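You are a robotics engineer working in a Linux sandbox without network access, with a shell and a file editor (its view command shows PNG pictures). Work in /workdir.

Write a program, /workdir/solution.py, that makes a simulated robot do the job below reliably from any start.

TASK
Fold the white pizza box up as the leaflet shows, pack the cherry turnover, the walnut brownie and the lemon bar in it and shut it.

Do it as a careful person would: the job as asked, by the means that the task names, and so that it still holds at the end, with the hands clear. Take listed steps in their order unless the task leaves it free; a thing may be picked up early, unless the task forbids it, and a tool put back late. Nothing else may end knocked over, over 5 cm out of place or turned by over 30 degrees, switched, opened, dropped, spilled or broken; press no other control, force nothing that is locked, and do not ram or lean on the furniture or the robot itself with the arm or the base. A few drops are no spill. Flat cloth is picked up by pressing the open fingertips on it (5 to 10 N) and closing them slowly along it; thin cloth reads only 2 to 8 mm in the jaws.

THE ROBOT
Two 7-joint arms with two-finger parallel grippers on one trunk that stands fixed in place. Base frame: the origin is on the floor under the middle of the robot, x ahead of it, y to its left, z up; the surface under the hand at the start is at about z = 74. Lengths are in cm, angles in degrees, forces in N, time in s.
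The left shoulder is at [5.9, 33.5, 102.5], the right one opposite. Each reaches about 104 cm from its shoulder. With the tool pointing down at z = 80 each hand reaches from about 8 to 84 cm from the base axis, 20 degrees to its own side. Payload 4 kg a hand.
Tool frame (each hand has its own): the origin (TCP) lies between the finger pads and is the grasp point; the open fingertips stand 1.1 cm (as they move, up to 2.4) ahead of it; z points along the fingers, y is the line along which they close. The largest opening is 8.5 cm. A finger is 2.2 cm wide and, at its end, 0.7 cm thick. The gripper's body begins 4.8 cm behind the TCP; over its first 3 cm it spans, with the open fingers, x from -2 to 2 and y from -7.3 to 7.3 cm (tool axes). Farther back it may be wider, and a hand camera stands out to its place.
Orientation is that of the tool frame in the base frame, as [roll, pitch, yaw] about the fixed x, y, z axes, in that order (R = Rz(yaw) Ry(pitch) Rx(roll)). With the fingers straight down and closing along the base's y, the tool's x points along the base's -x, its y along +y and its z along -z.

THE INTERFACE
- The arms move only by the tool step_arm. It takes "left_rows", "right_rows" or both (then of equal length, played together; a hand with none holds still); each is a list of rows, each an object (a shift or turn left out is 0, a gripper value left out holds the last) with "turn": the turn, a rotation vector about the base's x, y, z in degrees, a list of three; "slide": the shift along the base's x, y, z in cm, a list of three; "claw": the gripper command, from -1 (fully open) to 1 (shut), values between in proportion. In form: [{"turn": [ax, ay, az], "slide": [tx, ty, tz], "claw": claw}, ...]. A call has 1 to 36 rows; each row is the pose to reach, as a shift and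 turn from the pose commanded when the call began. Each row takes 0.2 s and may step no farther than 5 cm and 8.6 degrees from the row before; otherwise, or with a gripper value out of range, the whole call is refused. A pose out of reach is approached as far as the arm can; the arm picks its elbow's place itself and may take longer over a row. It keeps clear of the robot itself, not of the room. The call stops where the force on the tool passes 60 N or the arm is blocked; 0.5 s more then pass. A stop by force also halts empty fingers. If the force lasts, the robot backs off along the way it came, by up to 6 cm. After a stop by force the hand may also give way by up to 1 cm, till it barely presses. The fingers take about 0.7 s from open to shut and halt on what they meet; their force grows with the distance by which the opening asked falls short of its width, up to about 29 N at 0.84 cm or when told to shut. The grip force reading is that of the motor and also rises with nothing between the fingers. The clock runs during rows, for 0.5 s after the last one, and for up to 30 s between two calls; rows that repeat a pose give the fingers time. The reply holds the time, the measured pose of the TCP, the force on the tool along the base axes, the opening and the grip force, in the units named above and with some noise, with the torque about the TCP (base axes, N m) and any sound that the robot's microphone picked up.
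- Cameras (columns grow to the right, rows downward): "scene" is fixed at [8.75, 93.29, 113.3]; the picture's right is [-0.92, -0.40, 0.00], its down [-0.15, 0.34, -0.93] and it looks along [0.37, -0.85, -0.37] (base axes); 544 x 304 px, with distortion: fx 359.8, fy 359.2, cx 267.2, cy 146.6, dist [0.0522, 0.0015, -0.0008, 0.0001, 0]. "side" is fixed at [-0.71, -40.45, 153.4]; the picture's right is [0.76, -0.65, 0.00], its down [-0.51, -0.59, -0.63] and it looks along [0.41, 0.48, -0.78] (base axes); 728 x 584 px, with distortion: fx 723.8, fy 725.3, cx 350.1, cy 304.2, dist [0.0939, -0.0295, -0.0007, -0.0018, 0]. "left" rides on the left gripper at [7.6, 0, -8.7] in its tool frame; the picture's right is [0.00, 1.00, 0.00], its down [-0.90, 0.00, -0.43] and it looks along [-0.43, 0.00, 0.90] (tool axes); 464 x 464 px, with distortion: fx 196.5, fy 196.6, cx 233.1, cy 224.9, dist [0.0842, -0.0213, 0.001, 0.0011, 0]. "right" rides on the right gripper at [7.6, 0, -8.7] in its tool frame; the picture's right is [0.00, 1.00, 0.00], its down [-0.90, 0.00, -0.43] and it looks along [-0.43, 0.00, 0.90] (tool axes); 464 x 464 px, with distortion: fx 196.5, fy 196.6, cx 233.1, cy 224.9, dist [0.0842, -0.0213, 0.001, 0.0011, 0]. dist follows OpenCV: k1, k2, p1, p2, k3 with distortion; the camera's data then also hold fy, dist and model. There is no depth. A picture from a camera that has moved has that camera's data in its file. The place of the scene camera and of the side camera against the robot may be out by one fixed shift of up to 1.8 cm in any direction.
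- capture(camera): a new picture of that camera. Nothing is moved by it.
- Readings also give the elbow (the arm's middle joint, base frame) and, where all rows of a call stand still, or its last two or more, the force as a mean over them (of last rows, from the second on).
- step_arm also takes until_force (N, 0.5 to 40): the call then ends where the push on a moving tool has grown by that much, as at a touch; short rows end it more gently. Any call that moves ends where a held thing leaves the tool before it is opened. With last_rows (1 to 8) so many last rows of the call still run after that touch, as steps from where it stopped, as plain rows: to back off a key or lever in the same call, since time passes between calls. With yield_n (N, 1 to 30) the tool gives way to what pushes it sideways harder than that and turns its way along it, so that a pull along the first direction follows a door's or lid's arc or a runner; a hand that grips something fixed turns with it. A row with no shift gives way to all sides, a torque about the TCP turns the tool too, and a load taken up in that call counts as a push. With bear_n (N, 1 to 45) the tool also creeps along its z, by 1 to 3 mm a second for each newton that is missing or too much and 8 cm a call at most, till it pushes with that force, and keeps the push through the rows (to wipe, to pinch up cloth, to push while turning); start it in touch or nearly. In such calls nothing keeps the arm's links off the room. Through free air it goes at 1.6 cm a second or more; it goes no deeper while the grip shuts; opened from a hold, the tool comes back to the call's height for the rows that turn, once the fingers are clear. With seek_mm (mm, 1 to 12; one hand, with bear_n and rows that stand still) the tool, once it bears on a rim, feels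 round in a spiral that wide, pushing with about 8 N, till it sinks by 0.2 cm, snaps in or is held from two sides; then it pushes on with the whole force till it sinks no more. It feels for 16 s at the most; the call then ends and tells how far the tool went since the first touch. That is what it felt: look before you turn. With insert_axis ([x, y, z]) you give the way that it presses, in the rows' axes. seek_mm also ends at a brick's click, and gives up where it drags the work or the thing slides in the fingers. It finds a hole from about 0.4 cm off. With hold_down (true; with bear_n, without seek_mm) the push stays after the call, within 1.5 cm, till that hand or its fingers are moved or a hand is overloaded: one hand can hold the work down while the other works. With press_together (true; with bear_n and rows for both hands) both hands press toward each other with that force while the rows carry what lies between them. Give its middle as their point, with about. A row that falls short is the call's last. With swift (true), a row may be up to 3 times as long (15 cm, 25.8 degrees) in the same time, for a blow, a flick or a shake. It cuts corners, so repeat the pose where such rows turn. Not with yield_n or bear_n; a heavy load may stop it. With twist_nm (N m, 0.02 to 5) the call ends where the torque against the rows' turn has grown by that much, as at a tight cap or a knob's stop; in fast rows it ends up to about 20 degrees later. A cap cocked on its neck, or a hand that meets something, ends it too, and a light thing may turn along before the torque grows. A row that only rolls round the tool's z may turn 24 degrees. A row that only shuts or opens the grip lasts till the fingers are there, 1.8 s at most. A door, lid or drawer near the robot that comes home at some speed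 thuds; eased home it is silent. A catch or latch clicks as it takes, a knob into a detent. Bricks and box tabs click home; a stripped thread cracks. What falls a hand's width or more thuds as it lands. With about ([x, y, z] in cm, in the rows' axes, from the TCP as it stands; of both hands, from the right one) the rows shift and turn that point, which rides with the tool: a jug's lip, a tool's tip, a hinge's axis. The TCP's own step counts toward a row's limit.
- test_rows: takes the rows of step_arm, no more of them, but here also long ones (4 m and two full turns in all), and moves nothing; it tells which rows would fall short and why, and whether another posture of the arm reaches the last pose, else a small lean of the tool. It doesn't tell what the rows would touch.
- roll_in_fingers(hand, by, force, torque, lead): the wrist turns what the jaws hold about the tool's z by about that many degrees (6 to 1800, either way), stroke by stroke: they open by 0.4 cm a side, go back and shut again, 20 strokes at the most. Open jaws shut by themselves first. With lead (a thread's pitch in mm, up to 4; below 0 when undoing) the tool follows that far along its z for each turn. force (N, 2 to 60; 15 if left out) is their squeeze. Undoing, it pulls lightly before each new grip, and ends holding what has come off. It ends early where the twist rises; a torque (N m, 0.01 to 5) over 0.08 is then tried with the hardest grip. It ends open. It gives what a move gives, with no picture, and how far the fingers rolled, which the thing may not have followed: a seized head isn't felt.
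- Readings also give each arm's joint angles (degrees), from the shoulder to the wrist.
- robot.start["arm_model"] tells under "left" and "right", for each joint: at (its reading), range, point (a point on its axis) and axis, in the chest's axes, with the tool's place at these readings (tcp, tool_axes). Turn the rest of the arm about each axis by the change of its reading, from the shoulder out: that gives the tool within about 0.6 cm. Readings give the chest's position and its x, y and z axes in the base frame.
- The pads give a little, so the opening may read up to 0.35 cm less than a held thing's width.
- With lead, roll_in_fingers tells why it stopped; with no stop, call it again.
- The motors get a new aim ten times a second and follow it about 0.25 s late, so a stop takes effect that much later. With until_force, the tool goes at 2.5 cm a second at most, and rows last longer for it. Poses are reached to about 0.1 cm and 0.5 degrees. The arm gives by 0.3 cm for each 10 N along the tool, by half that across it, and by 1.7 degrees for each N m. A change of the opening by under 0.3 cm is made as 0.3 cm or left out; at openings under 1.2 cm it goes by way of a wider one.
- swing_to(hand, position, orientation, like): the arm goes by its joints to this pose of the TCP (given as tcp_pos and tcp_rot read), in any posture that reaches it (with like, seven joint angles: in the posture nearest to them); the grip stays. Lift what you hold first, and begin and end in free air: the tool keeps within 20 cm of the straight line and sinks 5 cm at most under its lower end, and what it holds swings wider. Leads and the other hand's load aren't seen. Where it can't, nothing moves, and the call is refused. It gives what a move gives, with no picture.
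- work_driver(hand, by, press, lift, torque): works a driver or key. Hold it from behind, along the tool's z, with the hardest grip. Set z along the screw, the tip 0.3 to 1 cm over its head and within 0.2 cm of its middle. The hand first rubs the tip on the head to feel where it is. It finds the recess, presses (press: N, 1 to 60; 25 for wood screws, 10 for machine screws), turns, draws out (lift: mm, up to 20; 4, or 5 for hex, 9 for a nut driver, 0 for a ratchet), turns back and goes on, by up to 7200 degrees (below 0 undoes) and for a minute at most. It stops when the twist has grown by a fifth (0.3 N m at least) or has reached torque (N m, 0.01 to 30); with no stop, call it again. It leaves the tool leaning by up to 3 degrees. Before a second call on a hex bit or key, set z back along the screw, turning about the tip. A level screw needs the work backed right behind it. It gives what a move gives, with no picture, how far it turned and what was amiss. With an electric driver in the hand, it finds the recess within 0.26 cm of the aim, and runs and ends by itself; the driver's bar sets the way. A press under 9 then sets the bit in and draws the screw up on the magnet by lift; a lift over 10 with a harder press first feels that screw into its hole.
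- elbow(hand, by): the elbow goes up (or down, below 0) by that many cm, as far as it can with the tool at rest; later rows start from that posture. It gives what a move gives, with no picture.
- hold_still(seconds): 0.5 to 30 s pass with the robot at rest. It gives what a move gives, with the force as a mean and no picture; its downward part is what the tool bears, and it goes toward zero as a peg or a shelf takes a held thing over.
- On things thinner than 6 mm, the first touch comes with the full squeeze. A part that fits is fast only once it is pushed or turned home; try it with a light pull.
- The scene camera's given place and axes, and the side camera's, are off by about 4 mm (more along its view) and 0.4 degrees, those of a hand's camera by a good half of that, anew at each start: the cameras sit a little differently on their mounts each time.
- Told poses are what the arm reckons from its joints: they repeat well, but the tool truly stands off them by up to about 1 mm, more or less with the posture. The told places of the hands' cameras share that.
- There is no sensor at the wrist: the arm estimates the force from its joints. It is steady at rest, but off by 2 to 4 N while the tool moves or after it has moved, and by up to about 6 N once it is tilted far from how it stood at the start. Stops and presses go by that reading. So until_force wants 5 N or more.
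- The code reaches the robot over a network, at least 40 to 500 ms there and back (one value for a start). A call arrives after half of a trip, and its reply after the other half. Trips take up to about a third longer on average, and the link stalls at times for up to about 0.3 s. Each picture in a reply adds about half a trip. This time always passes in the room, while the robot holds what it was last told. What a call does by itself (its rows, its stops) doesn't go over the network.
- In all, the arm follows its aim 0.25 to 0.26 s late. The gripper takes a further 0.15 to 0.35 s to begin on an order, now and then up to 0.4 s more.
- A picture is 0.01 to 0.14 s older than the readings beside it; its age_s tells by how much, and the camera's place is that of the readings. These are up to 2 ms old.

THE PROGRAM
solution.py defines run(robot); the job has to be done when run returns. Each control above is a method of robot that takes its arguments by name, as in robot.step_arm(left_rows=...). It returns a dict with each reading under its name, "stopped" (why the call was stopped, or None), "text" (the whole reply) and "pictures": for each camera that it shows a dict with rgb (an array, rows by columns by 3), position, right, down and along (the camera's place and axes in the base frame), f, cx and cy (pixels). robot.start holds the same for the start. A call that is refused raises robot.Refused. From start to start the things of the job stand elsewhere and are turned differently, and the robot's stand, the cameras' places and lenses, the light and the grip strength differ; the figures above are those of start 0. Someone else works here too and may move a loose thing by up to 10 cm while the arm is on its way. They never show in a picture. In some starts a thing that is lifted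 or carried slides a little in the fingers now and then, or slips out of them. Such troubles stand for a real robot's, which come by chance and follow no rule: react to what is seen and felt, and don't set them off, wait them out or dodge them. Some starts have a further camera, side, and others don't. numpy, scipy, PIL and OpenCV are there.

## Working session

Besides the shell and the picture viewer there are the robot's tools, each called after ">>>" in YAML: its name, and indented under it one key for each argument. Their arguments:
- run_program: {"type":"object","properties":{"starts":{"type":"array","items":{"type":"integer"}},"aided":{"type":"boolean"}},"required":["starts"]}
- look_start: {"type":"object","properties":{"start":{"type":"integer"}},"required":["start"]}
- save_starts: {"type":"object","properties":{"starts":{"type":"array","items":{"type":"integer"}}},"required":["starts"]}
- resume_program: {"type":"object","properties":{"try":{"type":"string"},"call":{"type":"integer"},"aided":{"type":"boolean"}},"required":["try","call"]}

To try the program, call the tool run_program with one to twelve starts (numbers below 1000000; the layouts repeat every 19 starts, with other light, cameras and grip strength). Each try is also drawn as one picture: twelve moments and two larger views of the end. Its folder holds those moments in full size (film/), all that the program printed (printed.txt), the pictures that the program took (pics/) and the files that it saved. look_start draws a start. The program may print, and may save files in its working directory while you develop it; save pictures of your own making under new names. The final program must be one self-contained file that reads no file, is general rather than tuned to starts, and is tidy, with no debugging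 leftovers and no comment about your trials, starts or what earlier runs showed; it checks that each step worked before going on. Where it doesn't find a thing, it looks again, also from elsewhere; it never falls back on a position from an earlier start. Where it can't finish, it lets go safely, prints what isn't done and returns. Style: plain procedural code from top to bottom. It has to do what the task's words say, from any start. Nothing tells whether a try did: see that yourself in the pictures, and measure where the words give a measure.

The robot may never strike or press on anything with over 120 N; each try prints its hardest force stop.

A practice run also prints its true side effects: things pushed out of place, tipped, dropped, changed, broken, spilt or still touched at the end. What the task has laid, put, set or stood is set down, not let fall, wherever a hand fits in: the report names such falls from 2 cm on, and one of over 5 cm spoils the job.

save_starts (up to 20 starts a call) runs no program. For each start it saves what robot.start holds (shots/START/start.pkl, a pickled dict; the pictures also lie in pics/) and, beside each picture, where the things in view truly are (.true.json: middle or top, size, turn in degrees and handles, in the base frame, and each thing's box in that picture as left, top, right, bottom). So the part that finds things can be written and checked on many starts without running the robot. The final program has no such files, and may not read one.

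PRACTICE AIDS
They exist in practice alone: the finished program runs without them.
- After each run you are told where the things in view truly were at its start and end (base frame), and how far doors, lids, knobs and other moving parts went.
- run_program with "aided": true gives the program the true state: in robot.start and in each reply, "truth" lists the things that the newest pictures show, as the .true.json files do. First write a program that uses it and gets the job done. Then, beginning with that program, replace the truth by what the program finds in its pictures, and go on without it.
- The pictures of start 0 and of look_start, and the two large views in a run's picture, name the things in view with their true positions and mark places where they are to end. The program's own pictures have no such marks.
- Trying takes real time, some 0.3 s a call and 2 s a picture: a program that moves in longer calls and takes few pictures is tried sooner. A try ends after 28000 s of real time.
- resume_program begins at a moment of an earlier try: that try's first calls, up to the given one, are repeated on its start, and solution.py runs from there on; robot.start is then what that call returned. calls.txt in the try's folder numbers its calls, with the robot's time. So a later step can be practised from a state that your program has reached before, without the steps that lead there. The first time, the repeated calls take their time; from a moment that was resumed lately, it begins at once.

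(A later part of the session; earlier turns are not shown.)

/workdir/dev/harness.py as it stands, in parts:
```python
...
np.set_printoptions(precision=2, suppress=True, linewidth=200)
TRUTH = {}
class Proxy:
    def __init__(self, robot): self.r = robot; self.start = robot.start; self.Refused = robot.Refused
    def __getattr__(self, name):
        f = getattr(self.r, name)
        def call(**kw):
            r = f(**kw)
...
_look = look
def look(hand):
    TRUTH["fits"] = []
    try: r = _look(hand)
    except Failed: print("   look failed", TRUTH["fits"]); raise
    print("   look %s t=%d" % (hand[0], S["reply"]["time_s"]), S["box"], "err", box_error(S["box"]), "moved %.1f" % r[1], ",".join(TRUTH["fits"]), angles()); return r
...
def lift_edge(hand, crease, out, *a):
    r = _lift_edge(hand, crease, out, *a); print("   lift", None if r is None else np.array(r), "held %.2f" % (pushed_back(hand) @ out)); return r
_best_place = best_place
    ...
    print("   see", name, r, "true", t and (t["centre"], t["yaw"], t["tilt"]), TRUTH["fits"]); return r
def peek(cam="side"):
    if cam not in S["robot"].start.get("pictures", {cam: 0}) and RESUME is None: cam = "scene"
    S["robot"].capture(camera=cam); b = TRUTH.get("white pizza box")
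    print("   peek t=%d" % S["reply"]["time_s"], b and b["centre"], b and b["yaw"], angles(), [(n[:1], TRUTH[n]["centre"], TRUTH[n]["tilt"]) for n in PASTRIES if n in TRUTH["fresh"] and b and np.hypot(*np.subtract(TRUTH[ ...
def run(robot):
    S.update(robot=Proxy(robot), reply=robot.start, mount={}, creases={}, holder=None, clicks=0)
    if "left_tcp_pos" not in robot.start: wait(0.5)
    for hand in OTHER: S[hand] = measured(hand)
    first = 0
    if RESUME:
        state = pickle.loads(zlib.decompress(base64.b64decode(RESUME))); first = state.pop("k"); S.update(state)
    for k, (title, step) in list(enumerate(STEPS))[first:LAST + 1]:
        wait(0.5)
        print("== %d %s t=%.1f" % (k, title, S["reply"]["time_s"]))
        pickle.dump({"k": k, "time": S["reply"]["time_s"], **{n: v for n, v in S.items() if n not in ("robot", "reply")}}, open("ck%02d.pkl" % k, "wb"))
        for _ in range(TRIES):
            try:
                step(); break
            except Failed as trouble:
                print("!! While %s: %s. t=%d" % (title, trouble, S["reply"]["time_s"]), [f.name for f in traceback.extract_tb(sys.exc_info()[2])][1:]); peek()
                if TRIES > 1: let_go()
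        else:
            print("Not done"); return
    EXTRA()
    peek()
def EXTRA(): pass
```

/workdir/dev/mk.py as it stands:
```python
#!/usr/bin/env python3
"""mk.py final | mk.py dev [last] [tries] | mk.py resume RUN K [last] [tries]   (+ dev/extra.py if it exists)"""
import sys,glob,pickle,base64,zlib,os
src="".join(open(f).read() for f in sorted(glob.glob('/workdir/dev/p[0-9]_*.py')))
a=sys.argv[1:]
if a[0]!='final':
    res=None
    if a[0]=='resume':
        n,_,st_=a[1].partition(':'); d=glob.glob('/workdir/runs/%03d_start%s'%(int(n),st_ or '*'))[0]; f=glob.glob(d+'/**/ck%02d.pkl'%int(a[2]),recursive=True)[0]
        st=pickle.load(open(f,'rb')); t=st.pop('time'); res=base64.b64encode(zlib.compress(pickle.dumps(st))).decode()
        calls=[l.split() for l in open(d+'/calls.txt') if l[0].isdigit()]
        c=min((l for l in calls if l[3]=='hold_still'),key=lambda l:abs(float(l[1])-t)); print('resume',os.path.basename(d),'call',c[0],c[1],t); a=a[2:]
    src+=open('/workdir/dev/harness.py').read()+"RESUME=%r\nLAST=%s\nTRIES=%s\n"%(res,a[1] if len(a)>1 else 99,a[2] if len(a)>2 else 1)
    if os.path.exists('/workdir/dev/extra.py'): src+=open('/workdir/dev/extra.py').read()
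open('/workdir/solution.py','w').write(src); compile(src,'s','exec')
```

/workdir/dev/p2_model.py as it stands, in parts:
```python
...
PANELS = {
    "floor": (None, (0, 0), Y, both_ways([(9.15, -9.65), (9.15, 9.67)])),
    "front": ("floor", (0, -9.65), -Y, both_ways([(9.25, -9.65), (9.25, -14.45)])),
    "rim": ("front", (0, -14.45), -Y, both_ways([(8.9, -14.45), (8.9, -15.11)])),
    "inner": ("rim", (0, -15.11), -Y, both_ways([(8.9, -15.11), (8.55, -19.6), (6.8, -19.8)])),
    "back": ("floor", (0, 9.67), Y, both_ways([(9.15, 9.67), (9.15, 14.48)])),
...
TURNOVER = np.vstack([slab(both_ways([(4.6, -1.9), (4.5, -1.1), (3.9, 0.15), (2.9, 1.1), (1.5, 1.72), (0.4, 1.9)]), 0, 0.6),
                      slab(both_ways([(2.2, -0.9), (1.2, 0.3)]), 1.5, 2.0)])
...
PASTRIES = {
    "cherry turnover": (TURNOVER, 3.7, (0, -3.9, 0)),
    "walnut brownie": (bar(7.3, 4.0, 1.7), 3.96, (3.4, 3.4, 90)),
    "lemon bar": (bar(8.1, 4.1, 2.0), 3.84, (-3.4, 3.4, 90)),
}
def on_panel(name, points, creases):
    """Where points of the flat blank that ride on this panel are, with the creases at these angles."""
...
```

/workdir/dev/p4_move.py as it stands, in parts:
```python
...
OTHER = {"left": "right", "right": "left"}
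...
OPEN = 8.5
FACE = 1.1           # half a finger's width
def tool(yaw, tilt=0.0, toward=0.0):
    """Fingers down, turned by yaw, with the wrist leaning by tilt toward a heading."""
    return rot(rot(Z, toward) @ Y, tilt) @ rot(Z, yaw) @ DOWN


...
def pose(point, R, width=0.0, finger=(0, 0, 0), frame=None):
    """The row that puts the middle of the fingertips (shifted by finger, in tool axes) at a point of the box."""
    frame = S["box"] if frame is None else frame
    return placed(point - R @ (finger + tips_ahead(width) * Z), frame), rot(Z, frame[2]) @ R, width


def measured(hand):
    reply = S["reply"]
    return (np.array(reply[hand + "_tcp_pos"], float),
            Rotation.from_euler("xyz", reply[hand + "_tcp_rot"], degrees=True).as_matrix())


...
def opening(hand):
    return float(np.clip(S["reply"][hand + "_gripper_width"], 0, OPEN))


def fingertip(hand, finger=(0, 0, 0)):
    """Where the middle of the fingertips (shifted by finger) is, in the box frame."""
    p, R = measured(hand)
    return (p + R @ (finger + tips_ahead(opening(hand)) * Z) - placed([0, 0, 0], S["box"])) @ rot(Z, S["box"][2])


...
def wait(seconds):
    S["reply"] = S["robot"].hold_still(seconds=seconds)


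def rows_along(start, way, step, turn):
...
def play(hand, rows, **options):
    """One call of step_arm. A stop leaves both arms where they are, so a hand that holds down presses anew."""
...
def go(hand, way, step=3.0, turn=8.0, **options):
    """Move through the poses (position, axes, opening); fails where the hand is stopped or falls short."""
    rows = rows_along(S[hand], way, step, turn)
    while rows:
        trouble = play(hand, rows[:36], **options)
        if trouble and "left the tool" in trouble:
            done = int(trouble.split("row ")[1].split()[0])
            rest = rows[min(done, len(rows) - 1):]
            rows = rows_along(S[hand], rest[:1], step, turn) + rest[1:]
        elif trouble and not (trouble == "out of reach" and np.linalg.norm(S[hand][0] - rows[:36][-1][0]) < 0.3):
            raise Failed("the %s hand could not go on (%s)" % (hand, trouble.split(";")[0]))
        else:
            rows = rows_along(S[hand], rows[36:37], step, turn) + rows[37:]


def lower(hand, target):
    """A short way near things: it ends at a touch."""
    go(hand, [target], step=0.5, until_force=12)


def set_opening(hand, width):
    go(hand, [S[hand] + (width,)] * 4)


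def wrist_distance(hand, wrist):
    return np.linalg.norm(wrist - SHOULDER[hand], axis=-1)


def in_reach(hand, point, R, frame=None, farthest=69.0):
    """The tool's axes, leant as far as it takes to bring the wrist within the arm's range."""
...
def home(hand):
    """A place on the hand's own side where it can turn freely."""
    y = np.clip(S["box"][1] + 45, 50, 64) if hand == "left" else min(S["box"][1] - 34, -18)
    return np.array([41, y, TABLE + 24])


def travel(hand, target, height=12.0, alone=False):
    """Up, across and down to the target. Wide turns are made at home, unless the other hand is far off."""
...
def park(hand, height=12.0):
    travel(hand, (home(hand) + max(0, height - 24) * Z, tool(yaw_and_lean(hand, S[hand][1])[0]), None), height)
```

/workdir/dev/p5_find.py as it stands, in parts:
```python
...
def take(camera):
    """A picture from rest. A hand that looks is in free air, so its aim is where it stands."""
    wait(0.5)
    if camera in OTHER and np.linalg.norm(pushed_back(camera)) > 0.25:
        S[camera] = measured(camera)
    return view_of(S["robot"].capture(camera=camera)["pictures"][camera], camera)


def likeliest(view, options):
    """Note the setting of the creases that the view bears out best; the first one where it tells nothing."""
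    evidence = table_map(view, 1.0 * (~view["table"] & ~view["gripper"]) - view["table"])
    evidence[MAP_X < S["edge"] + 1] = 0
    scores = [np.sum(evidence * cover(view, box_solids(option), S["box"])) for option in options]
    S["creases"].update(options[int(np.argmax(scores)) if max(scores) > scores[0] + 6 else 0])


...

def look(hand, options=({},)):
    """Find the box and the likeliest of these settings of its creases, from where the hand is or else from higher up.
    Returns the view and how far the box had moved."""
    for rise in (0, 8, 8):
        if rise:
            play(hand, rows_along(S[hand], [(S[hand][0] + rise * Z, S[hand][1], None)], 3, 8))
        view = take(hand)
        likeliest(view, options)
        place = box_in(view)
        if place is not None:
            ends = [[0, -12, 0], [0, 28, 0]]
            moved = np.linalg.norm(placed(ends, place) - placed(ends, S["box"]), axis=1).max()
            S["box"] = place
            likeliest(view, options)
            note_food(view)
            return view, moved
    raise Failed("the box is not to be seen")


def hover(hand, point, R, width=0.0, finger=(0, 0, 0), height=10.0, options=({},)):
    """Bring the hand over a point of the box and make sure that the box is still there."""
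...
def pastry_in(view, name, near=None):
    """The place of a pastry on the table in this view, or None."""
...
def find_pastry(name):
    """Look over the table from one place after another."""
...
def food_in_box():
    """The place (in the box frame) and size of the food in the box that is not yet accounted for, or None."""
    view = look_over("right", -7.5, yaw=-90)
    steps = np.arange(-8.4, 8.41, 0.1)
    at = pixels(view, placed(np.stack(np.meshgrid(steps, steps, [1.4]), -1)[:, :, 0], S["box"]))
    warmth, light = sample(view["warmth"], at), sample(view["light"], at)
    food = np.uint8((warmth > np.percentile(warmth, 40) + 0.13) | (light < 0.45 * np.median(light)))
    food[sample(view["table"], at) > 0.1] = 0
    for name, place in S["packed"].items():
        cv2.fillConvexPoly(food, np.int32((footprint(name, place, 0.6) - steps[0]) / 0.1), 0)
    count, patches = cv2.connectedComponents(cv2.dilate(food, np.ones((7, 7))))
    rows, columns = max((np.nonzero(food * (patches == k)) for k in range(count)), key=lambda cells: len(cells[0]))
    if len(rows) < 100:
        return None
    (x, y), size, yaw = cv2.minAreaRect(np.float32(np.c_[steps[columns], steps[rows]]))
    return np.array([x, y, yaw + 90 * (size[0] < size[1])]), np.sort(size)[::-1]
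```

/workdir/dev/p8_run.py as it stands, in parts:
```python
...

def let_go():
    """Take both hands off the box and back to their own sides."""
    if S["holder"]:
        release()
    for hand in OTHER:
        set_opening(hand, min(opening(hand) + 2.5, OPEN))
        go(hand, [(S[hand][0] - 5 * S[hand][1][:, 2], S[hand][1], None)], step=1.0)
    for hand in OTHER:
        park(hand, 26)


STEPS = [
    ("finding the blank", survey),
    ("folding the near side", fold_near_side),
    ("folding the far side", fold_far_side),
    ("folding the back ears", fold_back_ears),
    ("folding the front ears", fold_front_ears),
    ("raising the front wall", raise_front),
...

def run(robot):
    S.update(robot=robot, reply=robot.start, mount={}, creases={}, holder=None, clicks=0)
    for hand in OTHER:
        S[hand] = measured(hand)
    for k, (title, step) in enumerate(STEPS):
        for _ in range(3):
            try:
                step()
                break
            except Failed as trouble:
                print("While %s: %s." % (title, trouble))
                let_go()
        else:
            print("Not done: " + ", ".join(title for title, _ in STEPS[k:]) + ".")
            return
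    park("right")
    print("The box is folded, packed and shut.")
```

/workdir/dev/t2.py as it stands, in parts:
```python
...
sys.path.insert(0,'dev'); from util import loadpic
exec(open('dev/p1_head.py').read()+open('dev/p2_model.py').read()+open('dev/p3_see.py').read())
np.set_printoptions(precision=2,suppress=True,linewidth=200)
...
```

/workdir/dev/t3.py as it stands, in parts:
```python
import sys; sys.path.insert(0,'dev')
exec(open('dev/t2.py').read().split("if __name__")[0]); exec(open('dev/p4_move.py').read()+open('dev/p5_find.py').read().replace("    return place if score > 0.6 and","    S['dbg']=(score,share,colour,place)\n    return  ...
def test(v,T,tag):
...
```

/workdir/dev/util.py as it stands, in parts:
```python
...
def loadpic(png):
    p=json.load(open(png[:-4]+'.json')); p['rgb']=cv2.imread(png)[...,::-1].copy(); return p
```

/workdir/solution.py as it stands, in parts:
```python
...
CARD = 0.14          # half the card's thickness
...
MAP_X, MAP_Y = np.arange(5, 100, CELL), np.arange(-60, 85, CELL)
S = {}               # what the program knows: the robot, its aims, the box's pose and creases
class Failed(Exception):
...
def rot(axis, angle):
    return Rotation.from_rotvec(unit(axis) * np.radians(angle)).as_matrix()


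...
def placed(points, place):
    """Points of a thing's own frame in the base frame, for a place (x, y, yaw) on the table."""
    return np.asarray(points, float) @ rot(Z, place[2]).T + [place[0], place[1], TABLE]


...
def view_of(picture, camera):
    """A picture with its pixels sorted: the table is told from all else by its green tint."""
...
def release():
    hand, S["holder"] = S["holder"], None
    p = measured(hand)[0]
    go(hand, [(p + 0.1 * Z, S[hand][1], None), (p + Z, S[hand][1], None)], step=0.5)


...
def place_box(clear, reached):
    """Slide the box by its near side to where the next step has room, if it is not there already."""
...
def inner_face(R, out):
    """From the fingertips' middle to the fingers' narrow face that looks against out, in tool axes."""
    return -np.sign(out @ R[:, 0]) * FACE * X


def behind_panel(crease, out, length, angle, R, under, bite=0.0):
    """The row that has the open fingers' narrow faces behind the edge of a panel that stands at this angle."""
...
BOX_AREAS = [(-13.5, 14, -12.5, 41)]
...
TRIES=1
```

```bash
cd /workdir && cat > dev/p7_pack.py <<'EOF'
# ---------------------------------------------------------------- packing

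def grasp_at(place, near_yaw):
    """The frame in which the right hand takes a pastry: its place, with the yaw that is the nearer of the two."""
    yaw = near_yaw + (place[2] - near_yaw + 90) % 180 - 90
    return np.r_[place[:2], yaw - 180 * (yaw > 35)]


def sight_pastry(name):
    """Find a pastry on the table and bring the hand over it. Returns its grasp frame once two sightings agree."""
    place = find_pastry(name)
    for _ in range(4):
        frame = grasp_at(place, -65)
        R = in_reach("right", np.zeros(3), tool(0), frame, 72)
        travel("right", pose([0, 0, 7], R, OPEN, frame=frame), alone=True)
        seen = pastry_in(take("right"), name, place)
        place = find_pastry(name) if seen is None else seen
        if np.linalg.norm(place[:2] - frame[:2]) < 1.5:
            return grasp_at(place, frame[2])
    raise Failed("the %s does not stay in place" % name)


def close_gently(name):
    """Close the fingers only a little under the pastry's width, so that they leave no dent."""
    for width in PASTRIES[name][1] - np.array([0, 0.1, 0.2]):
        set_opening("right", width + 0.5)
        set_opening("right", width)
        S["load"] = width
        if carrying():
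            return
    raise Failed("the %s is not between the fingers" % name)


def move_pastry(name, frame, floor):
    """Take a pastry across its width, carry it low (but over the wall) and set it down in its place in the box."""
    _, width, (x, y, yaw) = PASTRIES[name]
    R = in_reach("right", np.zeros(3), tool(0), frame, 72)
    tips = 0.2 + FACE * abs(R[2, 0]) + (width / 2 + 0.7) * abs(R[2, 1])
    p, axes, _ = pose([0, 0, floor + tips], R, width, frame=frame)
    travel("right", (p + 7 * Z, axes, width + 2), 7, alone=True)
    go("right", [(p, axes, width + 2)], step=0.5, until_force=7)
    close_gently(name)

    spot = np.r_[placed([x, y, 0], S["box"])[:2], S["box"][2] + yaw]
    spots = [grasp_at(spot, frame[2]), grasp_at(spot, frame[2]) - [0, 0, 180]]
    goals = [pose([0, 0, 2 * CARD + tips], R, width, frame=option) for option in spots]
    k = int(wrist_distance("right", goals[0][0] - 31 * goals[0][1][:, 2]) > 72)
    q, turn = goals[k][0], spots[k][2] - frame[2]
    way = []
    for part in np.linspace(0, 1, 25):
        point = p + part * (q - p)
        gap = np.linalg.norm(np.maximum(np.abs(point[:2] - S["box"][:2]) - 9.8, 0))
        way.append((point + np.interp(gap, [6, 10], [6.5, 2.8]) * Z, rot(Z, part * turn) @ axes, None))
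    go("right", way[:1], step=0.5)
    go("right", way[1:])
    if not carrying():
        raise Failed("the %s has slipped out of the fingers" % name)
    go("right", [(q + Z, way[-1][1], None)], step=0.6)
    go("right", [(q + 0.05 * Z, way[-1][1], None)], step=0.2)
    S["load"] = None
    set_opening("right", width + 1.2)
    go("right", [(q + 9 * Z, way[-1][1], None)], step=1.0)


def to_be_moved(name, place, size):
    """Whether a pastry in the box lies off its place, whole in sight and with room for the fingers."""
    solid, _, spot = PASTRIES[name]
    off = np.linalg.norm(place[:2] - spot[:2]) > 1.2 or abs((place[2] - spot[2] + 90) % 180 - 90) > 20
    whole = np.all(np.abs(size - np.ptp(solid[:, :2], axis=0)) < 1.2)
    return off and whole and np.all(np.abs(place[:2]) + 5.4 * np.abs(rot(Z, place[2])[:2, 1]) < 9)


def pack(name):
    """Bring a pastry into the box, or put it straight if it has come to lie there, and see that it is in."""
    park("left")
    inside = food_in_box()
    if inside is None:
        place_box(BOX_AREAS + [(-14, 14, -15, 0)], [("right", (3.4, 3.4))])
        move_pastry(name, sight_pastry(name), 0)
    elif to_be_moved(name, *inside):
        x, y, yaw = inside[0]
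        move_pastry(name, grasp_at(np.r_[placed([x, y, 0], S["box"])[:2], S["box"][2] + yaw], -65), 2 * CARD)
    inside = food_in_box()
    if inside is None or to_be_moved(name, *inside):
        raise Failed("the %s is not in its place in the box" % name)
    S["packed"][name] = inside[0]


# ---------------------------------------------------------------- shutting

LID_STATES = [dict(back=back, lid=lid) for back, lid in ((90, 91), (90, 80), (85, 58), (60, 25), (34, 0), (0, 0))]


def on_lid(angle, along):
    """A point on the outside of the lid, which leans by angle from upright over the standing back wall."""
    return [0, 9.67, 4.95] + rot(X, angle) @ [0, CARD, along]


def pushing(point):
    """The row that has the narrow faces of the left hand's open fingers at this point, from behind the box."""
    return pose(point, tool(270), OPEN, inner_face(tool(270), Y))


def look_at_lid():
    park("left", 26)
    look_over("right", -14, 24, [{}] + LID_STATES, yaw=0)


def hold_front_wall():
    R, wall = tool(0, 45, 180), np.array([-5.6, -9.3, 3.6])
    hover("right", wall, R, 3.0, height=12)
    travel("right", pose(wall - 4 * R[:, 2], R, 3.0), 0)
    lower("right", pose(wall, R, 3.0))
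    go("right", [pose(wall, R, 0.6)] * 4)


def stand_back_wall():
    """Swing lid and back wall up by the far wing; the crease then keeps them off the table."""
    R = tool(90, 40, 90)

    def by_wing(angle, width=0.0, away=0.0):
        point = on_panel("back", np.array([8.62, 21.5, 1.74]) - away * R[:, 2], {"back": angle})
        return pose(point, rot(X, angle) @ R, width)

    hover("left", (8.6, 28), R, 3.0, height=12)
    go("left", [by_wing(0, 3.0, 5)])
    lower("left", by_wing(0, 3.0))
    go("left", [by_wing(0)] * 4)
    if not 0.12 < opening("left") < 0.7:
        raise Failed("the far wing is not between the fingers")
    go("left", [by_wing(angle) for angle in range(2, 89, 2)])
    wait(15)
    go("left", [by_wing(angle) for angle in range(85, 45, -3)])
    go("left", [by_wing(46, 3.0)] * 4 + [by_wing(46, 3.0, 8)])
    travel("left", pushing([0, 34.5, 24]), 26)
    likeliest(take("left"), [dict(back=34), dict(back=0)])
    if not S["creases"]["back"]:
        raise Failed("the lid has fallen back on the table")


def push_lid_over():
    """The left hand pushes the back wall upright and the lid over, till the wings are in and the flap is near the wall."""
    travel("left", pushing([0, 34.5, 24]), 26)
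    lower("left", pushing([0, 34.5, 9.5]))
    go("left", [behind_panel(np.array([0, 9.67, 0]), Y, 23.27, angle, tool(270), 2.5) for angle in range(30, 90, 3)], step=1.5)
    go("left", [pushing(on_lid(angle, 15.8)) for angle in range(3, 49, 3)])
    set_opening("right", 2.5)
    p, axes = S["right"]
    go("right", [(p - 4 * axes[:, 2], axes, None), (p - 4 * axes[:, 2] + [0, -10, 6], axes, None)])
    go("left", [pushing(on_lid(angle, np.interp(angle, [60, 72], [15.8, 7]))) for angle in np.arange(51, 72.1, 1.5)], step=1.0)
    wait(5)
    S["creases"].update(back=88, lid=73)


def tuck_flap():
    """The right hand takes the lid over, one finger on it and one before the flap. With the left hand as a stop
    behind the box, it bends the flap in behind the front wall and presses the lid home."""
    def corner(angle, width, tilt, away=0.0, shift=0.0):
        R = tool(0, tilt, -90)
        return pose(on_lid(angle, 15.3) + shift * Y - away * R[:, 2], R, width, width / 2 * Y)

    travel("right", corner(72, 8, 19, 5), 18)
    look("right")
    lower("right", corner(73, 8, 20))
    go("left", [pushing(on_lid(72, 7) + 1.5 * Z), pushing([0, 11.5, 8.5])], step=1.0)
    lower("left", pushing([0, 11.5, 3]))
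    go("left", [pushing([0, 9.7, 3])], step=0.3)
    go("right", [corner(73, width, 20) for width in np.linspace(8, 3.5, 10)] + [corner(73, 3.5, 20)] * 2)
    shift = 0.0
    for _ in range(3):
        span = fingertip("left", inner_face(tool(270), Y))[1] - fingertip("right", -opening("right") / 2 * Y)[1]
        if span < 17.9:
            break
        shift += min(span - 17.75, 0.6)
        go("right", [corner(73, 3.5, 20, shift=shift)], step=0.2)
    go("right", [corner(angle, 3.5, angle - 53, shift=shift) for angle in range(74, 82)], until_force=15)
    go("right", [corner(81, 3.5 + 4.5 * part, 28 * (1 - part), shift=shift * (1 - part)) for part in np.linspace(0, 1, 10)])
    go("right", [corner(90, 8, 0)], step=0.3, until_force=15)
    go("right", [corner(93, 8, 0)], step=0.3)
    wait(10)
    go("right", [corner(90, 8, 0, 2)], step=0.3)
    go("left", [pushing([0, 12, 3]), pushing([0, 14, 14])], step=1.5)
    S["creases"].update(LID_STATES[0])


def shut_lid():
    """Go on from wherever the lid stands, and see that it stays down once it is let go."""
    look_at_lid()
    if S["creases"]["back"] < 70:
        place_box(BOX_AREAS + [(0, 16, 0, 33)], [("right", (0, -9))])
        hold_front_wall()
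    if S["creases"]["back"] < 20:
        stand_back_wall()
    if S["creases"]["lid"] < 85:
        push_lid_over()
        tuck_flap()
    wait(10)
    look_at_lid()
    if S["creases"]["lid"] < 85:
        raise Failed("the lid does not stay down")


EOF
python3 - <<'EOF'
def sub(p,*pairs):
    s=open(p).read()
    for a,b in pairs:
        assert s.count(a)==1,(p,a,s.count(a)); s=s.replace(a,b)
    open(p,'w').write(s)
def between(p,a,b,new):
    s=open(p).read(); i=s.index(a); j=s.index(b,i) if b else len(s); open(p,'w').write(s[:i]+new+s[j:])
sub('dev/p2_model.py',("(TURNOVER, 3.7,","(TURNOVER, 3.72,"),("3.96,","3.93,"))
sub('dev/p4_move.py',("def fingertip(hand",'''def carrying():
    """Whether a pastry keeps the right hand's fingers from the opening asked."""
    return S["load"] is not None and opening("right") > S["load"] + 0.055


def fingertip(hand'''),
('''        if trouble and "left the tool" in trouble:
''','''        if trouble and S["load"] and not carrying():
            raise Failed("the pastry has slipped out of the fingers")
        if trouble and "left the tool" in trouble:
'''))
between('dev/p8_run.py','def let_go','STEPS = [','''def let_go():
    """Set down what is carried, take both hands off the box and bring them back to their own sides."""
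    if carrying():
        p, R = S["right"]
        play("right", rows_along((p, R), [(p - (fingertip("right")[2] - 0.5) * Z, R, None)], 0.4, 8)[:36], until_force=6)
    S["load"] = None
    if S["holder"]:
        release()
    for hand in OTHER:
        set_opening(hand, min(opening(hand) + 2, OPEN))
        p, R = S[hand]
        play(hand, rows_along((p, R), [(p - 5 * R[:, 2], R, None)], 1.0, 8))
    for hand in OTHER:
        park(hand, 26)


''')
between('dev/p8_run.py','def run(robot)',None,'''def succeeds(robot, title, step):
    try:
        step()
    except (Failed, robot.Refused) as trouble:
        print("While %s: %s." % (title, trouble))
        return False
    return True


def run(robot):
    S.update(robot=robot, reply=robot.start, mount={}, creases=dict.fromkeys(PANELS, 0), packed={}, holder=None,
             load=None, clicks=0, edge=0, clear=np.zeros((len(MAP_X), len(MAP_Y)), bool))
    for hand in OTHER:
        S[hand] = measured(hand)
    for k, (title, step) in enumerate(STEPS):
        for _ in range(4):
            if succeeds(robot, title, step):
                break
            succeeds(robot, "letting go", let_go)
        else:
            print("Not done: " + ", ".join(title for title, _ in STEPS[k:]) + ".")
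            return
    print("The box is folded, packed and shut.")
''')
p='dev/harness.py'
sub(p,("def look(hand):","def look(hand, options=({},)):"),("r = _look(hand)","r = _look(hand, options)"),
 ('''print("   lift", None if r is None else np.array(r), "held''','''print("   lift", np.array(r), "held'''),
 ("creases={}, holder=None, clicks=0)","creases=dict.fromkeys(PANELS, 0), packed={}, holder=None, load=None, clicks=0, edge=0, clear=np.zeros((len(MAP_X), len(MAP_Y)), bool))"),
 ("def peek(",'''_food_in_box = food_in_box
def food_in_box():
    r = _food_in_box(); print("   inside", r, [(n[:1], TRUTH[n]["centre"], TRUTH[n]["yaw"], TRUTH[n]["tilt"]) for n in PASTRIES if n in TRUTH["fresh"] and n not in S["packed"]]); return r
_carrying = carrying
def carrying():
    r = _carrying()
    if S["load"]: print("   grip %.2f reads %.2f %.1f N" % (S["load"], opening("right"), S["reply"]["right_finger_force"]), r)
    return r
def peek('''),
 ("if TRIES > 1: let_go()",'''if TRIES > 1: succeeds(robot, "letting go", let_go)'''),
 ('''print("Not done"); return
''','''print("Not done"); print("\\n" * 3 + "~" * 3000); return
'''),
 ('''    EXTRA()
    peek()
''','''    EXTRA()
    wait(20); peek()
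'''))
sub(p,('''print("Not done"); print("\\n" * 3 + "~" * 3000); return''','''print("Not done"); return'''))
# keep the run reply short: the log goes to a file, only the verdict is printed
sub(p,("TRUTH = {}\n",'''TRUTH = {}
import builtins
def print(*a, **k):
    with open("log.txt", "a") as f: builtins.print(*a, file=f, **k)
    if str(a[0]).startswith(("!!", "Not done", "While")): builtins.print(str(a[0])[:150])
'''))
EOF
cat > dev/t5.py <<'EOF'
import sys; sys.path.insert(0,'dev')
exec(open('dev/t2.py').read().split("if __name__")[0]); exec(open('dev/p4_move.py').read()+open('dev/p5_find.py').read())
S.update(pickle.load(open(glob.glob('runs/033_start2/**/ck13.pkl',recursive=True)[0],'rb')))
S['packed']={}
def look_over(*a,**k): return view_of(loadpic(F),'right')
for F,pk in (('runs/033_start2/pics/402_right.png',{}),('runs/033_start2/pics/402_right.png',{'cherry turnover':(0,-3.6,0)}),('runs/033_start2/pics/433_right.png',{'cherry turnover':(0,-3.6,0),'walnut brownie':(3.3,3.3,90)})):
    S['packed']=pk; print(food_in_box())
S['packed']['lemon bar']=(-3.4,3.3,90); print(food_in_box())
EOF
python3 dev/t5.py; python3 dev/mk.py dev 99 3; python3 -m pyflakes solution.py 2>/dev/null | head
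```

```text
(array([ 0.23, -1.87, 55.59]), array([20.53,  7.88]))
(array([ 2.22,  3.1 , 88.94]), array([8.31, 6.48]))
(array([ 5.15, -6.4 ,  0.  ]), array([6.5, 4. ]))
(array([ 5.15, -6.4 ,  0.  ]), array([6.5, 4. ]))
```

```bash
cd /workdir && sed -i 's/    food\[sample(view\["table"\], at) > 0.1\] = 0/    food[sample(view["table"] | view["gripper"], at) > 0.1] = 0/' dev/p5_find.py && python3 dev/t5.py; python3 dev/mk.py dev 99 3
```

```text
(array([ 0.61, -1.38, 56.15]), array([19.31,  7.81]))
(array([ 2.22,  3.1 , 88.94]), array([8.31, 6.48]))
(array([-2.41,  3.19, 90.81]), array([8.46, 5.9 ]))
None
```

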